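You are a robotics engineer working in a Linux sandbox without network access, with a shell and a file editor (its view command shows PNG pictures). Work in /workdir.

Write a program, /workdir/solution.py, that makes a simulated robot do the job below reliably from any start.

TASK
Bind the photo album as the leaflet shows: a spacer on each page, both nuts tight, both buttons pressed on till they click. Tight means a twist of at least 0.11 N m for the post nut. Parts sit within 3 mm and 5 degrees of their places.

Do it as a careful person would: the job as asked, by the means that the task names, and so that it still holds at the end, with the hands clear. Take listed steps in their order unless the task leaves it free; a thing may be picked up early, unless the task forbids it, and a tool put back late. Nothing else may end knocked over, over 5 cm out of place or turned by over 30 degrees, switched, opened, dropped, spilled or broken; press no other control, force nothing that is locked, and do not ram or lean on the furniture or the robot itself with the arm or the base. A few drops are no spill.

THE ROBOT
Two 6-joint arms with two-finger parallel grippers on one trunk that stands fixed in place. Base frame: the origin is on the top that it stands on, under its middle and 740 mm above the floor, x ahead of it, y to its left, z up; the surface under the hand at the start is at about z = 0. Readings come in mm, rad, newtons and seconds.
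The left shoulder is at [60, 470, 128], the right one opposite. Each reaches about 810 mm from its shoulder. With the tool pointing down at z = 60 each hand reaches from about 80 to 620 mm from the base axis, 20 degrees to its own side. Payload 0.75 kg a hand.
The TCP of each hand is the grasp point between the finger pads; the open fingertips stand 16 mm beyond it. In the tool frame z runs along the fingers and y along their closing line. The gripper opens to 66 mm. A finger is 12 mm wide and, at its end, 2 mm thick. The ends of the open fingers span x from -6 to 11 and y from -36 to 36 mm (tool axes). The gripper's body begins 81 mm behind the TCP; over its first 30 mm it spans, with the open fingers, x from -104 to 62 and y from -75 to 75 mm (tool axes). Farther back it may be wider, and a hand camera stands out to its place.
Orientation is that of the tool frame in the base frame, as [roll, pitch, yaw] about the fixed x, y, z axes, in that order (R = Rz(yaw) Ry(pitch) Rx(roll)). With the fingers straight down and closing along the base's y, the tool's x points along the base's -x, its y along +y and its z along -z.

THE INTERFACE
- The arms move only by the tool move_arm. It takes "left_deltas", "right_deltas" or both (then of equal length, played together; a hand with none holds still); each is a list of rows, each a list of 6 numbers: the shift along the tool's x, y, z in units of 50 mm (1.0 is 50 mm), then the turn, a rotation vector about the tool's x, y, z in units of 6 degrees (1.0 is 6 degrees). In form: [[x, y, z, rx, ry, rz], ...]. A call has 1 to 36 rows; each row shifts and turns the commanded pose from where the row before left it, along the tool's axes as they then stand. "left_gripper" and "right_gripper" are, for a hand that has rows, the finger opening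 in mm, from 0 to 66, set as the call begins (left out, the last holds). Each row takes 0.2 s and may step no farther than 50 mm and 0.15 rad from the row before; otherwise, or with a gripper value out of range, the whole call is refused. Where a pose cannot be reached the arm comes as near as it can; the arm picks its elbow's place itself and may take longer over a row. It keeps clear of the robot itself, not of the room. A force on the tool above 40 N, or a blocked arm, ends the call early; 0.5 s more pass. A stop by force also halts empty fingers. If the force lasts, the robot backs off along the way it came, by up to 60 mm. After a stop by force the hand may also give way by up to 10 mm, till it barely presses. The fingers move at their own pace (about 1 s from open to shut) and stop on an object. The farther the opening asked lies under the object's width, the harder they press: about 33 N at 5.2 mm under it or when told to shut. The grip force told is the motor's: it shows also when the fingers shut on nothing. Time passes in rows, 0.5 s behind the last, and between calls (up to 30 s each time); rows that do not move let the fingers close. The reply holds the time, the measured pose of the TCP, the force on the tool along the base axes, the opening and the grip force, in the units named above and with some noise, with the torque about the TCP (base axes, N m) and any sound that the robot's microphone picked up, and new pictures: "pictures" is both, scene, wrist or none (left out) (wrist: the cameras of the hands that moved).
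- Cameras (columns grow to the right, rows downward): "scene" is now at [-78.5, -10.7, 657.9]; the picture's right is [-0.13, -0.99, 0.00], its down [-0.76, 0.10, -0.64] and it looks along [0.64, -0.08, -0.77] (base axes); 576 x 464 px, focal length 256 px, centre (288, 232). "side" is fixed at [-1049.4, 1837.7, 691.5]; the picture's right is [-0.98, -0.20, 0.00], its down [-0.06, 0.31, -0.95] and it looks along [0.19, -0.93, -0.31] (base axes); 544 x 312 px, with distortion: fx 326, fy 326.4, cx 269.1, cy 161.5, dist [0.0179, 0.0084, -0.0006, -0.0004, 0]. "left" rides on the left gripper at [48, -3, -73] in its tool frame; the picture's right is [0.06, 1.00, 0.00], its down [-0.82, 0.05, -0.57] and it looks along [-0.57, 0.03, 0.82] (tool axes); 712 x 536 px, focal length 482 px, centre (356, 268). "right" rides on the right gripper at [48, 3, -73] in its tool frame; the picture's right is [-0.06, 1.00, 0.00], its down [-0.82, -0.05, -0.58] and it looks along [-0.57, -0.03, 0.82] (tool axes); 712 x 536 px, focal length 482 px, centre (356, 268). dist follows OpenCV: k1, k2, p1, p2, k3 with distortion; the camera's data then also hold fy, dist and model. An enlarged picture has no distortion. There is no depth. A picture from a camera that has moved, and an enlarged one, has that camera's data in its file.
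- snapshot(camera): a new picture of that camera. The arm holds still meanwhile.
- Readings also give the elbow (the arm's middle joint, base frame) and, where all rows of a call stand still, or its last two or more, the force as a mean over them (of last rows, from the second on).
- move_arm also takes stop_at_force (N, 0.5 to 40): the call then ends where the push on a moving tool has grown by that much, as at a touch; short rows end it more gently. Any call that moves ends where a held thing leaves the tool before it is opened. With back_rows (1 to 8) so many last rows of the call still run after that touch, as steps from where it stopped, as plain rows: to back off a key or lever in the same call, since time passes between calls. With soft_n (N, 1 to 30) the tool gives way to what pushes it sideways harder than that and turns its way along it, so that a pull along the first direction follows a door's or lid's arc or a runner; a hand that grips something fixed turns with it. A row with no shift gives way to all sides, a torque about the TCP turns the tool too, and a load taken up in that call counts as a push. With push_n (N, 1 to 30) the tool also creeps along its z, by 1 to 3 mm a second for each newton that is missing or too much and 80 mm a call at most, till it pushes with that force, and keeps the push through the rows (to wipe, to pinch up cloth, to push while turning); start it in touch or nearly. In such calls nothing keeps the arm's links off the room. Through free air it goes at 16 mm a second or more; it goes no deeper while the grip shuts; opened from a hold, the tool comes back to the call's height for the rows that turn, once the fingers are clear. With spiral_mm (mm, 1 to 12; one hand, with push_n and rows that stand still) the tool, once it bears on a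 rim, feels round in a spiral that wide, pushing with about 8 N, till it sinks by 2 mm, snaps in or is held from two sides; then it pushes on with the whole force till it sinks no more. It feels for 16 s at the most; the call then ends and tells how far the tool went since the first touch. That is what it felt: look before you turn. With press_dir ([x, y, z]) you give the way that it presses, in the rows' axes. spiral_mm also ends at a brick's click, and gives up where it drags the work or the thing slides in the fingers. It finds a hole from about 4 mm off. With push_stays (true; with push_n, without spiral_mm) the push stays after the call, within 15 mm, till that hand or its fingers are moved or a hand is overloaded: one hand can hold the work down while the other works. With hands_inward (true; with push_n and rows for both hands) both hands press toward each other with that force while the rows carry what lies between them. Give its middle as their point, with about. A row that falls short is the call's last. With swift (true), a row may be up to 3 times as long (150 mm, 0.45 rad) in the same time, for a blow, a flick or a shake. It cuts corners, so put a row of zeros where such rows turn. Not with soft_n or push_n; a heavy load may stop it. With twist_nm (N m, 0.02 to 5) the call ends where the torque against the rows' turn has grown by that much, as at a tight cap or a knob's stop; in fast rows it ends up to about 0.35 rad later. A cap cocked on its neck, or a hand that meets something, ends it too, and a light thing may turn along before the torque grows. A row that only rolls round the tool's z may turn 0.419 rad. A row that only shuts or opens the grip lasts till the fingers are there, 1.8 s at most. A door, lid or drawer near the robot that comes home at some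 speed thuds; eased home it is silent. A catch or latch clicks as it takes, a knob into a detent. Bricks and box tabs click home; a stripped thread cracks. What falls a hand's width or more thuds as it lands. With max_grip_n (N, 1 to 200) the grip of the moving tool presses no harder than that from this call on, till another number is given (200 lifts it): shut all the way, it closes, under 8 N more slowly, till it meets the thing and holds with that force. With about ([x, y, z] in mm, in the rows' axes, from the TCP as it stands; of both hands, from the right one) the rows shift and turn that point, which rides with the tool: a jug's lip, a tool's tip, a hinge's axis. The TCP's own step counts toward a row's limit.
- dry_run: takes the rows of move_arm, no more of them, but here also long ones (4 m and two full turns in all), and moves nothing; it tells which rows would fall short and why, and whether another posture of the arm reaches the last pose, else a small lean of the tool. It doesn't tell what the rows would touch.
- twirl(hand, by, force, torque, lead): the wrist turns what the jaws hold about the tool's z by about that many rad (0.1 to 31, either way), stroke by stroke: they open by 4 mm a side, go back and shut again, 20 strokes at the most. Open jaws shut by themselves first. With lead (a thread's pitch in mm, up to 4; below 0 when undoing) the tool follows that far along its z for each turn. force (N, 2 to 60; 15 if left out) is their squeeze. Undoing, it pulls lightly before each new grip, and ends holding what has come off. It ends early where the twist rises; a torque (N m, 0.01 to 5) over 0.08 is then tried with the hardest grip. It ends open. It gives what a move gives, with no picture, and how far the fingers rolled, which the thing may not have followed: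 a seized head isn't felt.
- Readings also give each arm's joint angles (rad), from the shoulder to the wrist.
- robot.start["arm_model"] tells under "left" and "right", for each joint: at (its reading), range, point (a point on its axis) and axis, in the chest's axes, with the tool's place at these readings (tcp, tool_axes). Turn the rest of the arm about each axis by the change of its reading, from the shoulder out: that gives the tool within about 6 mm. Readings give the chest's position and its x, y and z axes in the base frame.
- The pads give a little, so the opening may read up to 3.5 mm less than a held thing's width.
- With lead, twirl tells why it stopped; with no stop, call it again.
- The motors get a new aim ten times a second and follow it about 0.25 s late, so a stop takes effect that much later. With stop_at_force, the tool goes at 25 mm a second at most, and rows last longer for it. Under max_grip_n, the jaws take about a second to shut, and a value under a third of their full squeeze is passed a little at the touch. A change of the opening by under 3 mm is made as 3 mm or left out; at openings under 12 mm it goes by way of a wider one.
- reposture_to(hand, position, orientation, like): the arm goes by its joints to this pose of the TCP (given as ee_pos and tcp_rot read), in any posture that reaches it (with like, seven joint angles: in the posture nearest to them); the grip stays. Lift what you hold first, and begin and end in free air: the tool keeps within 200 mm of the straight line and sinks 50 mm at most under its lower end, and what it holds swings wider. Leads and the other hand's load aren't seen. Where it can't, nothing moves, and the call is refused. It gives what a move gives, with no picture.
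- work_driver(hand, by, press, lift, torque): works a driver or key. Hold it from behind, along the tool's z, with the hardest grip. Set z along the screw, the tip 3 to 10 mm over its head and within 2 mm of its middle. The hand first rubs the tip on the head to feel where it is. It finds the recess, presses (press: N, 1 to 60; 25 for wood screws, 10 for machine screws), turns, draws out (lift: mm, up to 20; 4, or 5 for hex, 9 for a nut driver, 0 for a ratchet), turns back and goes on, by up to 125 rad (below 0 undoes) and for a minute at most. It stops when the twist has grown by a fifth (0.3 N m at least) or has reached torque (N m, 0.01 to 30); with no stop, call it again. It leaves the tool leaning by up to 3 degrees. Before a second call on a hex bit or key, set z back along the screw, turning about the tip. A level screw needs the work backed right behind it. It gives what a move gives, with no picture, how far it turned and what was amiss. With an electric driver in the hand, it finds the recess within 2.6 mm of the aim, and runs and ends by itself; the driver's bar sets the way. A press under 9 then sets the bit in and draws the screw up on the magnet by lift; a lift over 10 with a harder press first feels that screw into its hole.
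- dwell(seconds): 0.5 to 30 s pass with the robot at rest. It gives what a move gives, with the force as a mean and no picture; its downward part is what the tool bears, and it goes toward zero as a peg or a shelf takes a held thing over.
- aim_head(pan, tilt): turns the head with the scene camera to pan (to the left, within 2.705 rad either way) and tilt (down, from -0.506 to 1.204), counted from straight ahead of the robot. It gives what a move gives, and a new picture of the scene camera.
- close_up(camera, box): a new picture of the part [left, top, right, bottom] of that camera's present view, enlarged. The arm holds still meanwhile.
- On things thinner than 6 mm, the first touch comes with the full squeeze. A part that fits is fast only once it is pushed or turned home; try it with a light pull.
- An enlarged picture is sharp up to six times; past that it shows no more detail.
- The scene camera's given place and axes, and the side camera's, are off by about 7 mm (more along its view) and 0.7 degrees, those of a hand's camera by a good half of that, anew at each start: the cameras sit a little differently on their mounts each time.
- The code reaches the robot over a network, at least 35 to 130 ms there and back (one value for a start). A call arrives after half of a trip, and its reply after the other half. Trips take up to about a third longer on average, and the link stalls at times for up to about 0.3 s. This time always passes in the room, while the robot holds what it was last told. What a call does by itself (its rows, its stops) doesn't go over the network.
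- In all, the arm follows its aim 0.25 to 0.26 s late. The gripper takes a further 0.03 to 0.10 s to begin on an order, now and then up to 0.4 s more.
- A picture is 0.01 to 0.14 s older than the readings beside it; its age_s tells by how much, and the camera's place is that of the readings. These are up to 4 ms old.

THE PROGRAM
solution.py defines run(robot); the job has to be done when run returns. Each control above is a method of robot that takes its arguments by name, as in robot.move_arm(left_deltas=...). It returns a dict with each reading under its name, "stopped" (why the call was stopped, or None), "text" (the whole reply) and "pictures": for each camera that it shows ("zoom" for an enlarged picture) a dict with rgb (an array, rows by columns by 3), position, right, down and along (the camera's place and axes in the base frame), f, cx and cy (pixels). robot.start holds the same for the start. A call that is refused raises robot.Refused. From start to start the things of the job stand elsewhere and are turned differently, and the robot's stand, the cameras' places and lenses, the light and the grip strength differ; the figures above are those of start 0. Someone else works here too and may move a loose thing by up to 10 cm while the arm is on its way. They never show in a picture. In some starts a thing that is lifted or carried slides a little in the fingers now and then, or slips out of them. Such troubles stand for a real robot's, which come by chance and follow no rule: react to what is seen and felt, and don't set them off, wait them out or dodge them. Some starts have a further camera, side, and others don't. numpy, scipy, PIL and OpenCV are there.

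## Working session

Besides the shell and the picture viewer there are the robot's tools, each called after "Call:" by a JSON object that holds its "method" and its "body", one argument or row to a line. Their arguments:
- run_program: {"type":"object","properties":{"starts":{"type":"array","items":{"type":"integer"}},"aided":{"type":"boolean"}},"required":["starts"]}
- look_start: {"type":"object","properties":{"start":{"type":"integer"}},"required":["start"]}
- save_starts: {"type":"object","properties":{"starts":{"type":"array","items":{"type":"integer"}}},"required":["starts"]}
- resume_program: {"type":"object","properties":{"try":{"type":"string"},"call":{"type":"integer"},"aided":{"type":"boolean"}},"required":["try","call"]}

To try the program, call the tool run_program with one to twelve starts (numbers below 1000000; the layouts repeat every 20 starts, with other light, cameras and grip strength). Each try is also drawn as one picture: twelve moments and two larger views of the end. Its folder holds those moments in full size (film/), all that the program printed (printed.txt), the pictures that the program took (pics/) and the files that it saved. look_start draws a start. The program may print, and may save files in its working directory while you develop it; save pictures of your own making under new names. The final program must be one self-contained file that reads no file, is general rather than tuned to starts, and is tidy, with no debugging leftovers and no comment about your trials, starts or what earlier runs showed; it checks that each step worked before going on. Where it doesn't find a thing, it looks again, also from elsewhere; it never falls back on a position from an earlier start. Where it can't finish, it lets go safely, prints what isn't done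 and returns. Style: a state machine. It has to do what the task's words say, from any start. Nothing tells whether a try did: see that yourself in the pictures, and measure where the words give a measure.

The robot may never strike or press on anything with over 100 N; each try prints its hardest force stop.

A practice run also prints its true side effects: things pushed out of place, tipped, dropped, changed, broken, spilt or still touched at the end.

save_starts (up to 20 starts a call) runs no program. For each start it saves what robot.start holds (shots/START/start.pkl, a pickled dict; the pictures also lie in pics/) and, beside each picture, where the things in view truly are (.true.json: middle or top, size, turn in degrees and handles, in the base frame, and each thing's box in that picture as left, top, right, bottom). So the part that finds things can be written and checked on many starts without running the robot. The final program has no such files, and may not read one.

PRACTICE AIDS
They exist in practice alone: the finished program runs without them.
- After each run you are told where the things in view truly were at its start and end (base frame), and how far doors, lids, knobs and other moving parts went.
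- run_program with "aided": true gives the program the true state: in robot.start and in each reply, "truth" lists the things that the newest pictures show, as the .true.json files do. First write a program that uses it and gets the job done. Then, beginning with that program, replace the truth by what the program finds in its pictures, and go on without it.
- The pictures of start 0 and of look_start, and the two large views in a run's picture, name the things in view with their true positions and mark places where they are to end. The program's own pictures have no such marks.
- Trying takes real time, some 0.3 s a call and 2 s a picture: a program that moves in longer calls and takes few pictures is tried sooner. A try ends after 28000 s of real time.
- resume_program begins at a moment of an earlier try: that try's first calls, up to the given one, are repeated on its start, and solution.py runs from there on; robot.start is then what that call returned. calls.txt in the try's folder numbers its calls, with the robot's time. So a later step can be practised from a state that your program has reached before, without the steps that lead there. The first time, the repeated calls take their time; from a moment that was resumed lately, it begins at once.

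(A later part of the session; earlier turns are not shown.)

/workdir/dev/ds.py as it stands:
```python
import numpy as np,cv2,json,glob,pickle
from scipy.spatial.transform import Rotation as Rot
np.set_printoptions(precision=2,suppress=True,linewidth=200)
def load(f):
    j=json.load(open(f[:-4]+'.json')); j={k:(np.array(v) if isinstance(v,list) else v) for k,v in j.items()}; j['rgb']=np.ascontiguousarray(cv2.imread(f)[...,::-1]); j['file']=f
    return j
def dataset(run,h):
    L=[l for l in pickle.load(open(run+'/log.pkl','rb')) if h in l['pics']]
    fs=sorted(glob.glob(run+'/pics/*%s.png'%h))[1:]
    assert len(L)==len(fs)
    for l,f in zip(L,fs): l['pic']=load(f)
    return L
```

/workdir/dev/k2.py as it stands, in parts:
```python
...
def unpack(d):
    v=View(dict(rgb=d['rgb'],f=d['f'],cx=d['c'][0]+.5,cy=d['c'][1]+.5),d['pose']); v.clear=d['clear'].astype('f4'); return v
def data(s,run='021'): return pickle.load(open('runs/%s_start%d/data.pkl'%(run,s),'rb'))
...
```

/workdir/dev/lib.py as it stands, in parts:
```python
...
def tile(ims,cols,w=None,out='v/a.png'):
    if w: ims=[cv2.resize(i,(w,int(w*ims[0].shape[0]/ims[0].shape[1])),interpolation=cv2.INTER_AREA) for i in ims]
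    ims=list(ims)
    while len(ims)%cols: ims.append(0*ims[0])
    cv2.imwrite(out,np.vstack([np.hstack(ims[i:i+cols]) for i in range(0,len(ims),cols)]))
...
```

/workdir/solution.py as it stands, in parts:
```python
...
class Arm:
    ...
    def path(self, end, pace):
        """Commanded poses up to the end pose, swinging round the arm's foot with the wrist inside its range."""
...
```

```bash
cd /workdir && cat src/40_body.py src/50_arm.py
```

```text
# ---------------------------------------------------------------- what the arm's readings mean

JOINTS = [0, 1, 3, 4, 5, 6]


class Chain:
    """The arm's kinematics as its readings have them."""

    def __init__(self, start, hand):
        model = start['arm_model'][hand]
        chest = pose_of(start['chest position'], nearest_rotation(np.array(start['chest axes'], float).T))
        self.zero, self.limits = np.array(model['at'])[JOINTS], np.array(model['range'])[JOINTS]
        self.points = apply(chest, np.array(model['point'])[JOINTS])
        axes = np.array(model['axis'])[JOINTS] @ chest[:3, :3].T
        self.axes = axes / norm(axes, axis=1)[:, None]
        self.tool = chest @ pose_of(model['tcp'], nearest_rotation(np.array(model['tool_axes']).T))

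    def forward(self, angles):
        """The tool's pose, and the points and axes of the joints."""
        pose, points, axes = np.eye(4), [], []
        for point, axis, angle in zip(self.points, self.axes, angles - self.zero):
            points.append(apply(pose, point))
            axes.append(pose[:3, :3] @ axis)
            rotation = rotation_of(axis * angle)
            pose = pose @ pose_of(point - rotation @ point, rotation)
        return pose @ self.tool, np.array(points), np.array(axes)

    def inverse(self, goal, angles, forward=None):
        """The joint angles, near the given ones, that bring the tool to the goal; None if there are none."""
        for _ in range(40):
            pose, points, axes = (forward or self.forward)(angles)
            jacobian = np.r_[np.cross(axes, pose[:3, 3] - points).T, axes.T]
            error = np.r_[goal[:3, 3] - pose[:3, 3], rotvec_of(goal[:3, :3] @ pose[:3, :3].T)]
            change = np.linalg.lstsq(jacobian, error, rcond=None)[0]
            if abs(change).max() < 1e-6:
                return angles
            angles = angles + change * min(1.0, 0.3 / abs(change).max())
        return None


class Calibration:
    """Where the fingers and the camera truly are at given readings.

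    Its numbers are the joints' offsets (6), their sag under weight (4), the error of the camera's
    mount (6) and of the arm's foot (5).
    """
    PRIOR = np.r_[0.03, 0.008, 0.01, 0.05, 0.035, 0.04, [0.003] * 4, [5.0] * 3, [0.005] * 3, 15.0, 15.0, 1.5, 0.004, 0.004]

    def __init__(self, chain, mount):
        self.chain, self.nominal_mount = chain, mount
        self.numbers = np.zeros(len(self.PRIOR))

    def forward(self, angles):
        pose, points, axes = self.chain.forward(angles)
        levers = np.cross(axes, apply(pose, (0, 0, -120)) - points)[1:5, 2] / (-400, -300, -80, -80)
        errors = self.numbers[:6] + np.r_[0, self.numbers[6:10] * levers, 0]
        foot = self.chain.points[0]
        moved = pose_of(foot) @ step_pose(np.r_[self.numbers[16:21], 0]) @ pose_of(-foot)
        pose, points, axes = self.chain.forward(angles + errors)
        return moved @ pose, points, axes

    def tool(self, angles):
        return self.forward(angles)[0]

    @property
    def mount(self):
        return step_pose(self.numbers[10:16]) @ self.nominal_mount

    def camera(self, angles):
        return self.tool(angles) @ self.mount

    def fit(self, records, album):
        """Fits the numbers to sightings of the back cover, which lies at the pose album; tells each one's misfit."""
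        def residuals(scaled):
            self.numbers = scaled * self.PRIOR
            return np.concatenate([scaled] + [weight @ step_between(self.camera(angles) @ seen, album)
                                              for angles, seen, weight in records])

        result = least_squares(residuals, self.numbers / self.PRIOR, loss='soft_l1', f_scale=3)
        return norm(residuals(result.x)[len(result.x):].reshape(-1, 6), axis=1)


# ---------------------------------------------------------------- one arm

PLAY = np.array([4.5, 12.0, 7.0, 2.5, 1.5, 3.5]) * 1e-3     # half of each joint's dead band from friction
PAD = np.array([2.5, 0.0, 16.0])    # between the fingertips, in the tool frame
OPEN = 66.0
WRIST = 200.0       # from the wrist's middle to the TCP
SAFE_Z = 110.0      # at this height the hand clears all that lies on the table
TOUCH = 6.0         # N upward on the tool that is more than friction
STILL = np.zeros(6)
ROW_UNITS = np.repeat([50, 6 * DEG], 3)
FINGER = np.array([(-3, -0.5, 17.5), (10, -0.5, 17.5), (10, 3, 17.5), (-6, 0, -2), (13, 0, -2), (-24, 4.5, -50),
                   (27, 4, -50), (27, 45, -40), (-24, 70, -55)])    # a finger's hull, from its pad


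def steps_along(poses):
    return np.array([step_between(a, b) for a, b in zip(poses, poses[1:])])


class Arm:
    """Moves one hand to true poses, against the lag and friction of its joints."""

    def __init__(self, robot, hand):
        self.robot, self.hand = robot, hand
        self.side = 1 if hand == 'left' else -1
        self.chain = Chain(robot.start, hand)
        self.foot = self.chain.points[0]
        self.sounds = []
        self.take(robot.start)
        self.command = self.read_pose
        self.calibration = Calibration(self.chain, inv(self.read_pose) @ camera_pose(robot.start['pictures'][hand]))
        self.bias, self.cast, self.parked = np.zeros(6), np.zeros(3), False

    def take(self, reply):
        """Takes the readings of a reply."""
        self.reply = reply
        rotation = Rotation.from_euler('xyz', reply[self.hand + '_tcp_rot']).as_matrix()
        self.read_pose = pose_of(reply[self.hand + '_ee_pos'], rotation)
        coarse = np.array(reply[self.hand + '_joint angles'])[JOINTS]
        fine = self.chain.inverse(self.read_pose, coarse)
        self.angles = coarse if fine is None else fine
        self.width, self.squeeze = reply[self.hand + '_gripper_width'], reply[self.hand + '_gripper_force']
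        self.touches = reply[self.hand + '_wrist_force'][2] > TOUCH
        if reply.get('heard'):
            self.sounds.append(str(reply['heard']))

    @property
    def pose(self):
        return self.calibration.tool(self.angles)

    @property
    def twist(self):
        """How far the tool can roll forward before its wrist stands in the middle."""
        return self.side * self.angles[5]

    def holds(self, width):
        return self.squeeze > 3 and abs(self.width - width + 1) < 3.5

    def bearing(self, pose):
        return np.arctan2(pose[1, 3] - self.foot[1], pose[0, 3] - self.foot[0])

    def distance(self, pose):
        return norm(pose[:2, 3] - self.foot[:2])

    def twist_at(self, pose):
        return wrapped(yaw_of(pose) - self.bearing(pose) - np.pi)

    def upright(self, position, twist=0.0):
        """The pose with the fingers straight down at this position; untwisted, the camera looks outward."""
        return pointing_down(position, self.bearing(pose_of(position)) + np.pi + twist)

    def around(self, bearing, distance, z, lean=0.0):
        """A pose told from the arm's foot; the bearing counts toward the arm's own side."""
        way = self.side * bearing
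        return self.upright(np.r_[self.foot[:2] + distance * np.array([np.cos(way), np.sin(way)]), z]) @ turn(y=lean)

    def angles_for(self, goal):
        """The readings at which the tool is truly at the goal; None if it is out of easy reach."""
        seed = np.array([-self.side * self.bearing(goal), 0.4, 1.3, 0, 1.44, self.side * self.twist_at(goal)])
        angles = self.chain.inverse(goal, seed, self.calibration.forward)
        margin = np.array([0.1, 0.05, 0.22, 0.1, 0.08, 0.12])
        low, high = self.chain.limits[:, 0] + margin, self.chain.limits[:, 1] - margin
        return angles if angles is not None and np.all((low < angles) & (angles < high)) else None

    def reaches(self, goal):
        return self.angles_for(goal) is not None

    def raised(self, pose, z=SAFE_Z):
        """The pose brought up to the height z, or as far toward it as the arm reaches."""
        poses = (shift(z=rise) @ pose for rise in np.arange(z - pose[2, 3], 0, -8))
        return next((pose for pose in poses if self.reaches(pose)), pose)

    def waypoints(self, start, end, count):
        """Poses from start to end that swing round the arm's foot, with the wrist inside its range."""
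        def polar(pose):
            twist = rotvec_of(inv(self.upright(pose[:3, 3])) @ pose)
            return np.r_[self.side * self.bearing(pose), self.distance(pose), pose[2, 3], twist]

        a, b = polar(start), polar(end)
        shares = np.arange(count + 1) / count
        shares = 0.5 * shares + 0.25 * (1 - np.cos(np.pi * shares))
        return [self.around(*point[:3]) @ turn(*point[3:]) for point in a + shares[:, None] * (b - a)]

    def clears(self, *goals):
        """Whether the hand can go through these poses without meeting the robot's own body."""
        poses = [self.command]
        for goal in goals:
            angles = self.angles_for(goal)
            if angles is None:
                return False
            poses += self.waypoints(poses[-1], self.chain.forward(angles)[0], 6)[1:]
        reply = self.robot.dry_run(**{self.hand + '_deltas': (steps_along(poses) / ROW_UNITS).tolist()})
        return 'fall short' not in reply['text']

    def play(self, steps, grip=None, **options):
        """Plays steps of the commanded pose; tells why the robot stopped early, or None."""
        self.parked = False
        if grip is not None:
            options[self.hand + '_gripper'] = float(np.clip(grip, 0, OPEN))
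        for first in range(0, len(steps), 36):
            part = np.asarray(steps[first:first + 36], float)
            self.take(self.robot.move_arm(**{self.hand + '_deltas': (part / ROW_UNITS).tolist()}, **options))
            if self.reply['stopped'] or 'out of reach' in self.reply['text']:
                self.anchor()
                return self.reply['stopped'] or 'out of reach'
            for step in part:
                self.command = self.command @ step_pose(step)
        return None

    def anchor(self):
        """Reckons the commanded pose anew, after the robot has changed it by itself."""
        measured = 'commanded pose is now the measured' in self.reply['text']
        self.command = self.read_pose if measured else self.chain.forward(self.angles + self.bias)[0]

    def glide(self, goal, pace=40.0, rest=0, **options):
        """Goes straight to the goal through free air, and learns from where the joints come to rest."""
        before, angles = self.angles, self.angles_for(goal)
        if angles is None:
            raise OutOfReach(self.hand)
        way = np.sign(angles - before) * (abs(angles - before) > 6e-4)
        aim = angles + self.bias + 0.85 * way * PLAY
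        for count in itertools.count(1):
            steps = steps_along(self.waypoints(self.command, self.chain.forward(aim)[0], count))
            if norm(steps[:, :3], axis=1).max() <= pace and norm(steps[:, 3:], axis=1).max() <= 0.145:
                break
        stopped = self.play(list(steps) + [STILL] * rest, **options)
        if stopped:
            raise OutOfReach(self.hand) if stopped == 'out of reach' else Setback(stopped)
        lag = aim - self.angles
        moved = way * (self.angles - before) > 1.5e-3
        self.bias += 0.6 * moved * (lag - way * PLAY - self.bias)
        self.bias += 0.8 * (np.clip(self.bias, lag - PLAY, lag + PLAY) - self.bias)

    def move(self, goal, grip=None, **options):
        """Goes to the goal; by way of the safe height, unless it is close by."""
        if apart(self.pose, goal) > 25 or abs(self.twist_at(goal) - self.twist) > 0.4:
            if self.pose[2, 3] < SAFE_Z - 25:
                self.glide(self.raised(self.pose), pace=25)
            if goal[2, 3] < SAFE_Z - 25:
                self.glide(self.raised(goal), grip=grip)
                options.setdefault('pace', 20)
        self.glide(goal, grip=grip, **options)

    def park(self):
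        if not self.parked:
            self.move(pointing_down((250, self.side * 330, 190), np.pi))
            self.parked = True

    def sink(self, goal, point, depth, gain=0.5):
        """One step of a steady descent, which also steers the point of the tool over its place at the goal.

        No big joint has to reverse for this: what is amiss across the arm is taken out by the wrist.
        """
        outward = turn(z=self.bearing(self.pose))
        along, across, _ = -self.offset(goal, point) @ outward[:3, :3]
        wrist = pose_of(apply(self.command, (0, 0, -WRIST)))
        swing = turn(*outward[:3, 0] * across / WRIST) @ turn(z=gain * wrapped(yaw_of(goal) - yaw_of(self.pose)))
        end = pose_of(apply(outward, (gain * along, 0, -depth))) @ wrist @ swing @ inv(wrist) @ self.command
        count = max(1, round(depth / 3.5))
        stopped = self.play([step_between(self.command, end) / count] * count)
        if stopped:
            raise Setback(stopped)

    def descend(self, goal, point, slack):
        """Comes down on the goal from above, until the point is within slack of its height or the tool touches."""
        for count in range(16):
            height = self.offset(goal, point)[2]
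            if height < slack or (count and self.touches):
                break
            self.sink(goal, point, np.clip(height / 2.5, 3.0, 7.0), 0.5 if count else 0.9)

    def withdraw(self, height, grip=None):
        """Lifts the tool out of a touch, until it has risen by the height."""
        start = self.pose[2, 3]
        up = np.r_[self.command[2, :3], 0, 0, 0]
        steps = [STILL] * (grip is not None) + [up * (height / 2 + 5)] * 2
        for _ in range(6):
            self.play(steps, grip)
            if self.pose[2, 3] > start + height:
                break
            steps, grip = [up * 8], None
        self.anchor()

    def roll(self, angle, pace=0.41, **options):
        """Turns the tool about its z; tells why the robot stopped early, or None."""
        count = int(abs(angle) / pace) + 1
        return self.play([(0, 0, 0, 0, 0, angle / count)] * count, **options)

    def grip(self, opening):
        self.play([STILL] * 4, opening)

    def offset(self, goal, points):
        """How points of the tool frame lie from their places at the goal."""
        return apply(self.pose, points) - apply(goal, points)

    def look(self, goal=None, **options):
        """A view from the goal, or from as near to it as the arm comes."""
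        try:
            if goal is None:
                self.play([STILL] * 2, pictures='wrist', **options)
            else:
                self.move(goal, rest=2, pictures='wrist', **options)
        except OutOfReach:
            self.play([STILL] * 2, pictures='wrist')
        if self.hand not in (self.reply.get('pictures') or {}):
            self.take(self.robot.snapshot(camera=self.hand))
        view = View(self.reply['pictures'][self.hand], self.calibration.camera(self.angles), self.cast)
        for side in (1, -1):
            view.hide(apply(self.pose, (FINGER + (0, self.width / 2, 0)) * (1, side, 1)))
        return view
```

```bash
cd /workdir && cat dev/p2.py; echo ------------; cat dev/q1.py; echo -----------; cat dev/wrap.py; cat dev/lib.py
```

```text
def keep(name,**k): _pk.dump(k,open(name+'.pkl','wb'))
def calibrate(arm,album):
    s=arm.side; records=[]; yaw=yaw_of(album)+(np.pi if s>0 else 0)
    base=lambda along,across,z,y=0: pointing_down(apply(album,(-s*along,across,z)),yaw+s*y*DEG)
    for goal in [base(90,0,125),base(95,-10,135,40),base(95,0,110)@turn(y=-0.3),base(85,-25,135)@turn(y=0.3),base(90,0,115)@turn(x=0.3),base(90,0,115)@turn(x=-0.3),base(60,-45,150,90),base(90,10,135,-35),base(70,10,85)]:
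        if arm.angles_for(goal) is None: D('skip view'); continue
        v=arm.look(goal,grip=OPEN); wide=not records
        p=propose([v],BACK,'white',album[:2,3]-40,album[:2,3]+40,BACK_Z,yaw_of(album)+np.arange(-9,10,3)*DEG,1)
        f=fit_shape(v,BACK,'white',p[0][1],spread(10,10,6,6),10 if wide else 4)
        D(arm.hand,'tray',f.support,f.count,f.off_colour,fmt(step_between(album,f.pose)))
        if f.support>.75 and f.count>55:
            cov=inv(f.information+1e-6*np.eye(6))+np.diag(spread(.06,.06,.04,.04)**2)
            records.append((arm.angles,inv(v.pose)@f.pose,np.linalg.cholesky(inv(cov)).T)); e=arm.calibrate(records,album)
    D('calib',norm(e,axis=1),np.degrees(arm.calibration.numbers[:6]),fmt(arm.calibration.numbers[10:16]),arm.calibration.numbers[16:19])
def park(arm):
    p=arm.pose; p[2,3]=max(p[2,3],130); arm.move(pointing_down(p[:3,3],yaw_of(p))) if arm.angles_for(pointing_down(p[:3,3],yaw_of(p))) is not None else None
    arm.move(pointing_down((250,arm.side*330,190),np.pi))
def grasp_pose(part,shape,sgn,below=3.5):
    return part@shift(sgn*48,0,16-shape.height-below)@pointing_down((0,0,0),0 if sgn>0 else np.pi)
def sheet(arm,album,shape,colour,guess,top):
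    sgn=-arm.side if shape is not SPACER else -1
    wide=OPEN if shape is not SPACER else 26
    v=arm.look(shift(z=75)@grasp_pose(guess,shape,sgn)@shift(8),grip=OPEN)
    p=propose([v],shape,colour,guess[:2,3]-14,guess[:2,3]+14,guess[2,3],yaw_of(guess)+np.arange(-6,7,2)*DEG,1)
    f=fit_shape(v,shape,colour,p[0][1],spread(3,1.5,1,3)); D(colour,arm.hand,'far',p[0][0],f.support,f.count,f.keys,f.off_colour,fmt(step_between(guess,f.pose)))
    v=arm.look(shift(z=28)@grasp_pose(level(f.pose[:3,3],yaw_of(f.pose)),shape,sgn),grip=wide)
    g=fit_shape(v,shape,colour,f.pose,spread(2,1,.5,1),2); D('near',g.support,g.count,g.keys,g.off_colour,fmt(step_between(f.pose,g.pose)))
    part=level(g.pose[:3,3],yaw_of(g.pose)); goal=grasp_pose(part,shape,sgn)
    for h in(14,7,0,0,0):
        arm.nudge(shift(z=h)@goal); e=fmt(step_between(shift(z=h)@goal,arm.pose)); D('  down',h,e)
        if h==0 and e[2]>-1.5: break
    arm.grip(shape.width-3.5); D('shut',arm.width,arm.reply[arm.hand+'_gripper_force'],fmt(step_between(goal,arm.pose)))
    held=inv(arm.pose)@part
    arm.move(shift(z=20)@goal,pace=8); arm.move(shift(z=80)@goal,pace=25)
    def inhand(v,held,tag):
        f=fit_shape(v,shape,colour,arm.pose@held,spread(2,1,1.5,2),2.5); new=inv(arm.pose)@f.pose
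        D(tag,f.support,f.count,f.keys,fmt(step_between(held,new)),'w',arm.width); return new
    seat=album@shift(0,22 if shape is SPACER else 0,38+shape.height)
    if shape is SPACER and arm.side<0: seat=seat@turn(z=np.pi)
    arm.move(shift(z=36)@seat@inv(held)); v=arm.look(shift(z=16)@seat@inv(held),pace=10); held=inhand(v,held,'over')
    hy=0 if shape is SPACER else 22
    def err(): return (apply(arm.pose,holes)-apply(goal,holes))
    for attempt in range(8):
        holes=apply(held,[(sgn*60,hy,-shape.height),(-sgn*60,hy,-shape.height)]); goal=seat@inv(held)
        for i in range(10):
            h=err()[:,2].min()
            if 1<h<6 and arm.miss(goal,holes)<.8: break
            arm.nudge(shift(z=max(3.5,h/2))@goal,holes[0]); D('  align',err().ravel())
        for depth in(6,9,12):
            arm.nudge(shift(z=-depth)@goal,holes[0],free=False); D('  push',err().ravel(),arm.force)
            if err()[:,2].max()<-3 or arm.force[2]>4.5: break
        if err()[:,2].max()<-2:
            held=inhand(arm.look(),held,'in'); holes=apply(held,[(sgn*60,hy,-shape.height),(-sgn*60,hy,-shape.height)]); goal=seat@inv(held); D('  holes',err().ravel())
            if err()[:,2].max()<-1.5: break
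        D('STALL'); arm.move(shift(z=7-err()[:,2].min())@arm.pose,pace=5); held=inhand(arm.look(),held,'again')
    low=top+(5 if shape is SPACER else 2)-apply(goal,TIP)[2]
    for i in range(3):
        if err()[0,2]<low+2.5: break
        arm.nudge(shift(z=low)@goal,holes[0],pace=6,free=i>0); D('  lower',low,err().ravel(),arm.force)
        if arm.force[2]>6: break
    arm.grip(wide); p=arm.pose
    arm.move(shift(z=25)@p,pace=8); v=arm.look(shift(z=70)@p@shift(15),grip=OPEN)
    want=shift(z=top-60)@seat; f=fit_shape(v,shape,colour,want,spread(2,3,3,1),3); D('placed',f.support,f.count,f.keys,fmt(step_between(want,f.pose)))
def run(robot):
    arms={h:Arm(robot,h) for h in('left','right')}; T=robot.start['truth']
    for a in arms.values(): a.take(robot.last); park(a)
    p=robot.aim_head(pan=0,tilt=.9)['pictures']['scene']; v=View(p,camera_pose(p))
    P=propose([v],BACK,'white',(200,-200),(500,200),BACK_Z,np.arange(-110,-69,5)*DEG,1); g=fit_shape(v,BACK,'white',P[0][1],spread(5,.1,.05,5),6)
    album=level(np.r_[g.pose[:2,3],BACK_Z],yaw_of(g.pose)); D('album',album[:3,3],yaw_of(album)/DEG)
    true=min([(375,-30),(375,20),(325,20)],key=lambda c:norm(album[:2,3]-c)); E=album@inv(level(np.r_[true,BACK_Z],-np.pi/2))
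    for a in arms.values(): a.take(robot.last); calibrate(a,album); park(a)
    def find(name,left): return sorted([t for t in T if t['name'] in name and (t['centre'][1]>0)==left],key=lambda t:(t['centre'][0] if 'spacer strip' not in name else abs(t['centre'][1])))
    pg=('album page','front cover'); L,R=find(pg,True),find(pg,False); SL,SR=find(('spacer strip',),True),find(('spacer strip',),False)
    seq=[('right',PAGE,'red',R[1]),('right',SPACER,'kraft',SR[0]),('left',PAGE,'orange',L[0]),('left',SPACER,'kraft',SL[0]),('left',PAGE,'yellow',L[2]),('left',SPACER,'kraft',SL[1]),
         ('right',PAGE,'green',R[0]),('right',SPACER,'kraft',SR[1]),('left',PAGE,'purple',L[1]),('left',SPACER,'kraft',SL[2]),('right',COVER,'teal',R[2])]
    top=BACK_Z; last=None
    keep('cal',album=album,E=E,**{h:(a.calibration.numbers,a.bias,a.command,a.calibration.nominal_mount) for h,a in arms.items()})
    for h,sh,c,t in seq:
        if last and last!=h: park(arms[last])
        last=h; arms[h].take(robot.last)
        sheet(arms[h],album,sh,c,E@level(t['centre'][:2]+[RACK_Z+sh.height],t['yaw']*DEG),top); top+=sh.height
    park(arms[last])
    keep('cal',album=album,E=E,**{h:(a.calibration.numbers,a.bias,a.command,a.calibration.nominal_mount) for h,a in arms.items()})
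------------
SWEEP=[(b,r,z,l) for r,z,l,bs in((200,240,30,(-100,-60,-20,15)),(260,290,15,(-85,-50,-15)),(390,250,10,(-68,-45,-22,0))) for b in bs]
def park(arm):
    p=arm.pose; p[2,3]=max(p[2,3],130); arm.move(pointing_down(p[:3,3],yaw_of(p))) if arm.angles_for(pointing_down(p[:3,3],yaw_of(p))) is not None else None
    arm.move(pointing_down((250,arm.side*330,190),np.pi))
def calibrate(arm,album):
    s=arm.side; records=[]; yaw=yaw_of(album)+(np.pi if s>0 else 0)
    base=lambda along,across,z,y=0: pointing_down(apply(album,(-s*along,across,z)),yaw+s*y*DEG)
    for goal in [base(90,0,125),base(95,-10,135,40),base(95,0,110)@turn(y=-0.3),base(85,-25,135)@turn(y=0.3),base(90,0,115)@turn(x=0.3),base(90,0,115)@turn(x=-0.3),base(60,-45,150,90),base(90,10,135,-35),base(70,10,85)]:
        if arm.angles_for(goal) is None: D('skip view'); continue
        v=arm.look(goal,grip=OPEN); wide=not records
        p=propose([v],BACK,'white',album[:2,3]-60,album[:2,3]+60,BACK_Z,yaw_of(album)+np.arange(-9,10,3)*DEG,1)
        f=fit_shape(v,BACK,'white',p[0][1],spread(10,10,6,6),10 if wide else 4)
        D(arm.hand,'tray',f.support,f.count,f.off_colour,v.tone_at(apply(f.pose,BACK.face))-v.expected('white'))
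        if f.support>.75 and f.count>55:
            cov=inv(f.information+1e-6*np.eye(6))+np.diag(spread(.06,.06,.04,.04)**2)
            records.append((arm.angles,inv(v.pose)@f.pose,np.linalg.cholesky(inv(cov)).T)); e=arm.calibrate(records,album)
    D('calib',norm(e,axis=1),np.degrees(arm.calibration.numbers[:6]),arm.calibration.numbers[16:19])
def pack(a,v,**k): return dict(k,hand=a.hand,rgb=v.rgb.astype('u1'),pose=v.pose,f=v.focal,c=v.centre,clear=v.clear>0.5,tool=a.pose)
def run(robot):
    arms={h:Arm(robot,h) for h in('left','right')}; T=robot.start['truth']; data=[]
    for a in arms.values(): a.take(robot.last); park(a)
    p=robot.aim_head(pan=0,tilt=.9)['pictures']['scene']; v=View(p,camera_pose(p))
    P=propose([v],BACK,'white',(200,-200),(500,200),BACK_Z,np.arange(-110,-69,5)*DEG,1); g=fit_shape(v,BACK,'white',P[0][1],spread(5,.1,.05,5),6)
    album=level(np.r_[g.pose[:2,3],BACK_Z],yaw_of(g.pose)); D('album',album[:3,3],yaw_of(album)/DEG,P[0][0],g.support,g.count)
    true=min([(375,-30),(375,20),(325,20)],key=lambda c:norm(album[:2,3]-c)); E=album@inv(level(np.r_[true,BACK_Z],-np.pi/2))
    for a in arms.values():
        a.take(robot.last); calibrate(a,album); s=a.side
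        for b,r,z,l in SWEEP:
            b*=s*DEG; g=pointing_down(np.r_[a.foot[:2]+r*np.array([np.cos(b),np.sin(b)]),z],b+np.pi)@turn(y=l*DEG)
            if a.angles_for(g) is None: D('skip',b,r); continue
            data.append(pack(a,a.look(g),kind='sweep'))
        for t in T:
            if t['name'] not in('post nut','snap button') or t['centre'][1]*s<0: continue
            c=apply(E,t['centre']); b=a.bearing(c); near=norm(c[:2]-a.foot[:2]); D(t['name'],t['centre'],t['tilt'],near)
            a.move(pointing_down(c+(0,0,150),b+np.pi))
            for h,tw in((120,0),(70,0),(70,1.57),(70,-1.57),(70,2.7),(38,2.7),(38,0)):
                g=pointing_down(c+(0,0,h),b+np.pi+tw)
                if a.angles_for(g) is None: D('skip',h,tw); continue
                v=a.look(g,grip=46); data.append(pack(a,v,kind='part',truth=t,h=h,tw=tw)); D('  at',h,tw,fmt(step_between(g,a.pose)))
            a.move(pointing_down(c+(0,0,150),b+np.pi),grip=OPEN)
        park(a)
    _pk.dump(dict(data=data,E=E,album=album,T=T),open('data.pkl','wb'))
-----------

# ---- development wrapper
import pickle as _pk, traceback as _tb, time as _time
np.set_printoptions(precision=2,suppress=True,linewidth=220)
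_LOG=open('dbg.txt','w'); _CALLS=[]
def D(*a): print('[%d]'%len(_CALLS),*[round(x,2) if isinstance(x,(float,np.floating)) else x for x in a],file=_LOG,flush=True)
def fmt(s): return np.r_[s[:3],np.degrees(s[3:])]
class _Spy:
    def __init__(s,r): s._r=r; s.start=r.start; s.Refused=r.Refused; s.last=r.start
    def __getattr__(s,n):
        f=getattr(s._r,n)
        def g(**k):
            r=f(**k); s.last=r
            _CALLS.append((n,k,{a:b for a,b in r.items() if a!='pictures'}))
            odd={a:b for a,b in r.items() if not a.startswith(('left','right','chest','head')) and a not in('clock','text','pictures','truth') and b is not None}
            if odd: D('  reply',n,odd)
            return r
        return g
_run=run
def run(robot):
    try: _run(_Spy(robot))
    except Exception: D(_tb.format_exc()); print(_tb.format_exc()[-700:])
    finally: _pk.dump(_CALLS,open('calls.pkl','wb'))
import glob,os,sys
_d=os.path.dirname(os.path.abspath(__file__))
for _f in sorted(glob.glob(_d+'/../src/[1-8]*.py')): exec(compile(open(_f).read(),_f,'exec'))
from ds import load,dataset,pickle,json
def draw(view,shape,pose,im=None,col=(0,255,0),k=1):
    if im is None:
        im=view.rgb[...,::-1].astype('u1').copy(); im[view.clear<.5]=im[view.clear<.5]//2+np.array([60,0,0],'u1')
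        if k!=1: im=cv2.resize(im,None,fx=k,fy=k,interpolation=cv2.INTER_CUBIC)
    for u in (view.project(apply(pose,shape.points))+.5)*k-.5:
        if abs(u).max()<9000: cv2.circle(im,(int(u[0]*16),int(u[1]*16)),16,col,-1,cv2.LINE_AA,4)
    return im
def tile(ims,cols,w=None,out='v/a.png'):
    if w: ims=[cv2.resize(i,(w,int(w*ims[0].shape[0]/ims[0].shape[1])),interpolation=cv2.INTER_AREA) for i in ims]
    ims=list(ims)
    while len(ims)%cols: ims.append(0*ims[0])
    cv2.imwrite(out,np.vstack([np.hstack(ims[i:i+cols]) for i in range(0,len(ims),cols)]))
def fmt(s): return np.r_[s[:3],np.degrees(s[3:])]
```

```bash
cd /workdir && cat dev/n8.py; echo ------------; cat dev/n10.py; echo -----------; cat dev/k6.py; cat dev/k2.py
```

```text
def park(arm):
    p=arm.pose; p[2,3]=max(p[2,3],130); arm.move(pointing_down(p[:3,3],yaw_of(p))) if arm.angles_for(pointing_down(p[:3,3],yaw_of(p))) is not None else None
    arm.move(pointing_down((250,arm.side*330,190),np.pi))
def F(tag,f,g): D(tag,f.support,f.count,f.keys,f.off_colour,fmt(step_between(g,f.pose))); return f.pose
def S(a,tag): D(tag,'F',a.force,'T',np.array(a.reply[a.hand+'_wrist_torque']),'w',a.width,a.reply[a.hand+'_gripper_force'],'q6',a.angles[5])
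def pick(a,shape,colour,c,deep):
    g=pointing_down(c,a.bearing(c)+np.pi); part=level(c)
    a.move(shift(z=110)@g,grip=46)
    for h in(70,28):
        v=a.look(shift(z=h)@g); part=level(F('see',fit_shape(v,shape,colour,part,spread(3,.5,.5,1),4),part)[:3,3]); g=pointing_down(part[:3,3]+(0,0,16-deep),yaw_of(g))
    pt=np.array([0,0,16-deep]); a.descend(g,pt,1); D('down',fmt(step_between(g,a.pose))); a.grip(shape.width-4.5); S(a,'shut'); D(fmt(step_between(g,a.pose)))
    held=inv(a.pose)@part; a.move(shift(z=25)@g,pace=10); a.move(shift(z=90)@g); return held
def truth(a,tag,names):
    v=a.look(); D(tag,[(t['name'][:5],t['centre'],t['yaw'],t['tilt'],t['foot_top_z']) for t in a.reply['truth'] if t['name'] in names and t['centre'][2]>40])
def run(robot):
    arms=restore(robot); album,E=CAL['album'],CAL['E']; a=arms['left']
    t=[t for t in TRUTH if t['name']=='post nut'][0]
    held=pick(a,NUT,'brass',np.r_[apply(E,t['centre'])[:2],21],9)
    cover=shift(z=29)@album; post=apply(cover,(-60,22,9)); yaw=a.bearing(post)+np.pi
    g=pointing_down(post+(0,0,19),yaw); a.move(shift(z=35)@g); v=a.look(shift(z=18)@g,pace=10)
    cover=F('cover',fit_shape(v,COVER,'teal',cover,spread(2,.3,.2,1),3),cover); post=apply(cover,(-60,22,9))
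    held=inv(a.pose)@F('inhand',fit_shape(v,NUT,'brass',a.pose@held,spread(1.5,.5,2,1),2),a.pose@held); pt=apply(held,(0,0,-13)); D('pt',pt)
    g=pointing_down(post,yaw)@shift(*-pt); err=lambda:apply(a.pose,pt)-post
    a.descend(shift(z=3)@g,pt,1.5); D('above',err())
    for k in range(5):
        a.sink(g,pt,3); D('push',err()); S(a,'')
        if a.force[2]>6: break
    tip=np.array([0,0,16.]); off=lambda:apply(a.pose,tip)-post
    def regrip():
        a.withdraw(5,34); D('  up',off()); a.roll(a.twist-2.7); D('  back %.2f'%a.twist,off())
        for i in range(3):
            g=pointing_down(np.r_[post[:2],57.5+16],yaw_of(a.pose))
            if off()[2]<2 or norm(off()[:2])>3: a.move(shift(z=10)@g); D('  move',off())
            a.descend(g,tip,1.5); D('  at',off())
            if norm(off()[:2])<1.5 and off()[2]>-5.5: break
            a.withdraw(5)
    for k in range(9):
        st=a.roll(a.twist+2.7,still=3 if k else 0,grip=16.5,twist_nm=.15,push_n=5); S(a,'turned %.2f'%a.twist); D('   ',off())
        truth(a,'stroke',('post nut','front cover'))
        if st: break
        regrip()
    regrip()
    for tw,grip in((.12,16.5),(.2,16.5),(.3,16.5),(.3,15.5),(.45,0),(.7,0),(1.5,0)):
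        st=a.roll(.4,pace=.03,still=3,grip=grip,twist_nm=tw,push_n=5); S(a,'tight %.2f %.2f'%(tw,a.twist)); D('   ',off()); truth(a,'   ',('post nut','front cover')); S(a,'  after')
    a.withdraw(20,36); park(a)
    a=arms['right']; a.take(robot.last)
    t=[t for t in TRUTH if t['name']=='snap button'][1]
    held=pick(a,BUTTON,'yellow',np.r_[apply(E,t['centre'])[:2],10],6)
    stud=apply(cover,(58,-11,4.5)); yaw=yaw_of(cover)-np.pi/2
    g=pointing_down(stud+(0,0,20),yaw); a.move(shift(z=45)@g); v=a.look(shift(z=22)@g,pace=10)
    cover=F('cover',fit_shape(v,COVER,'teal',cover,spread(2,.3,.2,1),3),cover); stud=apply(cover,(58,-11,4.5))
    held=inv(a.pose)@F('inhand',fit_shape(v,BUTTON,'yellow',a.pose@held,spread(1.5,.5,2,1),2),a.pose@held); pt=apply(held,(0,0,-10)); D('pt',pt)
    g=pointing_down(stud,yaw)@shift(*-pt); err=lambda:apply(a.pose,pt)-stud
    a.descend(shift(z=3)@g,pt,1.5); D('above',err())
    for k in range(4):
        a.sink(g,pt,3); D('push',err()); S(a,'')
        if a.force[2]>6: break
    truth(a,'touch',('snap button','front cover'))
    for f in(8,14,20,28):
        a.play([[0]*6]*10,0,push_n=f); D('press',f,err()); S(a,''); truth(a,'  ',('snap button','front cover'))
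    a.withdraw(20,40); v=a.look(shift(z=40)@g); want=level(stud+(0,0,5.5)); F('placed',fit_shape(v,BUTTON,'yellow',want,spread(2,3,3,1),3),want); park(a)
------------
def S(a,tag): D(tag,'F',a.force,'T',np.array(a.reply[a.hand+'_wrist_torque']),'w',a.width,a.reply[a.hand+'_gripper_force'],'q6 %.3f'%a.angles[5])
def truth(a,tag,names):
    v=a.look(); return [(t['centre'],t['yaw']) for t in a.reply['truth'] if t['name'] in names and t['centre'][2]>40]
def run(robot):
    arms=restore(robot); album,E=CAL['album'],CAL['E']; a=arms['left']; a.anchor()
    cover=shift(z=29)@album; post=apply(cover,(-60,22,9))+(0.3,-.6,0)
    tip=np.array([2.5,0,16.]); off=lambda:apply(a.pose,tip)-post
    def regrip():
        a.withdraw(5,34); D('  up',off()); a.roll(a.twist-2.8); D('  back %.2f'%a.twist,off())
        for i in range(3):
            g=pointing_down(np.r_[post[:2],56.5],yaw_of(a.pose))@shift(*-tip)
            if off()[2]<2 or norm(off()[:2])>3: a.move(shift(z=10)@g); D('  move',off())
            a.descend(g,tip,1.5); D('  at',off())
            if norm(off()[:2])<2 and off()[2]>-7: break
            a.withdraw(5)
        a.grip(0,rows=1); S(a,'shut'); D(off())
    regrip(); ab=[2.5,0,0]
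    st=a.roll(5.5,pace=.3,twist_nm=.11,push_n=3,about=ab); S(a,'run'); D(off(),truth(a,'',('post nut','front cover'))); S(a,'   ')
    regrip()
    for tw,pace in((.13,.05),(.16,.05),(.16,.05),(.2,.1),(.25,.15),(.35,.3)):
        st=a.roll(.8,pace=pace,twist_nm=tw,push_n=2,about=ab); S(a,'tight %.2f'%tw); D(off(),truth(a,'',('post nut','front cover'))); S(a,'   ')
        if norm(off()[:2])>4: regrip()
    a.withdraw(20,36)
    b=arms['right']; b.take(robot.last)
    for r in(137,125):
      for tw,lean in((0,0),(.8,0),(1.57,0),(2.4,0),(0,.26)):
        c=np.r_[b.foot[:2]+r*np.array([.34,.94]),21]; g=pointing_down(c,b.bearing(c)+np.pi+tw)@turn(y=lean)
        ps=[b.command]+[b.chain.forward(b.angles_for(p))[0] for p in(shift(z=110)@g,g)]
        rows=[(step_between(p,q)/np.repeat([50,6*DEG],3)).tolist() for p,q in zip(ps,ps[1:])]
        rep=robot._r.dry_run(right_deltas=rows); D(r,tw,lean,{k:v for k,v in rep.items() if k not in('text','pictures','truth')} if tw==0 and r==137 else '',rep['text'][:400])
-----------
from k2 import *
import time
def parts():
    for s in(8,11,17,13,3):
        D=data(s); G={}
        for d in D['data']:
            if d['kind']=='part': G.setdefault(tuple(d['truth']['centre']),[]).append(d)
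        for c,ds in G.items():
            if s==3 and c[1]<0: continue
            t=ds[0]['truth']; sh=NUT if 'nut' in t['name'] else BUTTON
            col='brass' if sh is NUT else ('red' if c[0]>250 else 'yellow')
            yield s,t,sh,col,apply(D['E'],c),[unpack(d) for d in ds]
def settle(views,shape,colour,c):
    tries=[(0,0)]+[(t*np.cos(a),t*np.sin(a)) for t,n in((.45,6),(.9,8)) for a in np.arange(n)*2*np.pi/n]
    fs=[fit_shape(views,shape,colour,pose_of(c)@turn(*t)@shift(z=4),spread(5,5,15,1),5) for t in tries]
    return max(fs,key=lambda f:f.count)
def button(r1,r2,th,rs=9,zs=-10):
    return Shape(circle(0,0,0,r1,48,facing=(-1,0.0))+circle(0,0,-th,r2,48,facing=(0.0,.56))+circle(0,0,zs,rs,32,facing=(.62,1)),lambda x,y:np.hypot(x,y)<=13,26,26,10.,glossy=True)
if __name__=='__main__':
    ims=[];keep=[]
    for s,t,sh,col,c,vs in parts():
        if sh is NUT: continue
        sh=button(12.6,12.6,4.0)
        t0=time.time(); f=settle([vs[i] for i in(0,2,3)],sh,col,c+(1,-1,1)); t0=time.time()-t0
        g=fit_shape(vs,sh,col,f.pose,spread(5,5,15,1),2); keep.append(g.pose)
        print(s,col,t['tilt'],'| %.2f %d %.2f tilt %.1f'%(f.support,f.count,f.off_colour,tilt_of(f.pose)/DEG),f.pose[:3,3]-c,'| all %.2f tilt %.1f z %.2f'%(g.support,tilt_of(g.pose)/DEG,g.pose[2,3]),g.pose[:3,3]-f.pose[:3,3],'%.1fs'%t0)
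    pickle.dump(keep,open('v/keep.pkl','wb'))
from lib import *
np.set_printoptions(precision=2,suppress=True,linewidth=200)
def unpack(d):
    v=View(dict(rgb=d['rgb'],f=d['f'],cx=d['c'][0]+.5,cy=d['c'][1]+.5),d['pose']); v.clear=d['clear'].astype('f4'); return v
def data(s,run='021'): return pickle.load(open('runs/%s_start%d/data.pkl'%(run,s),'rb'))
def crop(v,c,mm=28,size=200):
    u=v.project(np.array([c]))[0]; r=mm*v.focal/norm(c-v.pose[:3,3]); k=size/2/r
    M=np.array([[k,0,size/2-k*u[0]],[0,k,size/2-k*u[1]]]); return cv2.warpAffine(v.rgb[...,::-1].astype('u1'),M,(size,size),flags=cv2.INTER_CUBIC),M
if __name__=='__main__':
    ims=[]
    for s,n in((8,'post'),(8,'snap'),(11,'snap'),(17,'post'),(3,'snap'),(13,'snap'),(11,'post')):
        D=data(s); ds=[d for d in D['data'] if d['kind']=='part' and d['truth']['name'].startswith(n)]
        ds=sorted(ds,key=lambda d:-d['truth']['tilt'])[:7]
        for d in ds: ims.append(crop(unpack(d),apply(D['E'],d['truth']['centre']),24,190)[0])
    tile(ims,7)
```

View /workdir/start0/pics/000_scene.png

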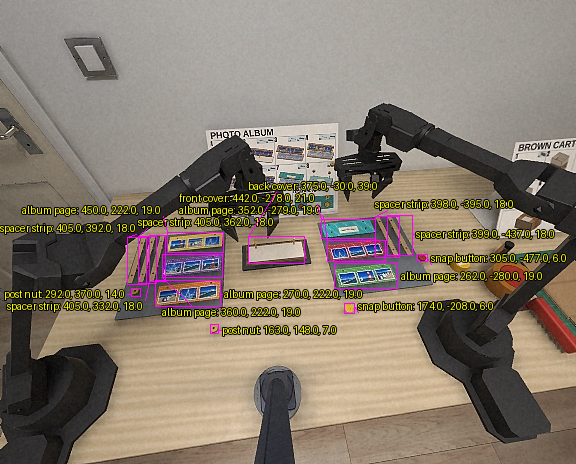

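```bash
cd /workdir && cat dev/ds.py; ls runs | tail -30; ls shots | head -30; python3 - <<'E'
import sys; sys.path.insert(0,'dev')
from k2 import *
D=data(8)
for t in D['T']: print(t['name'],t['centre'],t.get('yaw'),t.get('tilt'))
print(D['E'])
print([ (d['kind'],d['hand']) for d in D['data']][:14])
ims=[unpack(d).rgb[...,::-1].astype('u1') for d in D['data'] if d['kind']=='sweep']
tile(ims,6,320,'v/a.png')
E
```

```text
import numpy as np,cv2,json,glob,pickle
from scipy.spatial.transform import Rotation as Rot
np.set_printoptions(precision=2,suppress=True,linewidth=200)
def load(f):
    j=json.load(open(f[:-4]+'.json')); j={k:(np.array(v) if isinstance(v,list) else v) for k,v in j.items()}; j['rgb']=np.ascontiguousarray(cv2.imread(f)[...,::-1]); j['file']=f
    return j
def dataset(run,h):
    L=[l for l in pickle.load(open(run+'/log.pkl','rb')) if h in l['pics']]
    fs=sorted(glob.glob(run+'/pics/*%s.png'%h))[1:]
    assert len(L)==len(fs)
    for l,f in zip(L,fs): l['pic']=load(f)
    return L
004_start0
005_start0
005_start3
006_start0
007_start0
007_start18
007_start19
007_start3
010_start18
011_start18
012_start1
012_start18
012_start8
013_start1
013_start18
013_start8
014_start8
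015_start18
016_start18
017_start18
018_start18
019_start18
020_start18
021_start11
021_start13
021_start15
021_start17
021_start3
021_start8
022_start18
0
1
10
11
12
13
14
15
16
17
18
19
2
20
21
22
23
24
25
26
27
28
29
3
30
31
32
33
34
35
album page [350.0, -235.0, 19.0] -87.0 0
spacer strip [405.0, 433.0, 18.0] 1.0 0
album page [274.0, 260.0, 19.0] -89.0 0
spacer strip [406.0, 403.0, 18.0] 1.0 0
album page [454.0, 264.0, 19.0] -89.0 0
spacer strip [407.0, 373.0, 18.0] 1.0 0
album page [260.0, -239.0, 19.0] -87.0 0
spacer strip [401.0, -348.0, 18.0] 3.0 0
album page [364.0, 262.0, 19.0] -89.0 0
spacer strip [403.0, -390.0, 18.0] 3.0 0
front cover [440.0, -230.0, 21.0] -87.0 0
post nut [293.0, 409.0, 14.0] -89.0 0
post nut [216.0, 279.0, 9.0] 17.0 47
snap button [290.0, -433.0, 10.0] 106.0 35
snap button [52.0, -165.0, 6.0] 67.0 0
back cover [375.0, 20.0, 39.0] -90.0 0
[[ 1.   -0.01  0.    8.67]
 [ 0.01  1.    0.   -3.39]
 [ 0.    0.    1.    0.  ]
 [ 0.    0.    0.    1.  ]]
[('sweep', 'left'), ('sweep', 'left'), ('sweep', 'left'), ('sweep', 'left'), ('sweep', 'left'), ('sweep', 'left'), ('sweep', 'left'), ('sweep', 'left'), ('sweep', 'left'), ('sweep', 'left'), ('sweep', 'left'), ('part', 'left'), ('part', 'left'), ('part', 'left')]
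```

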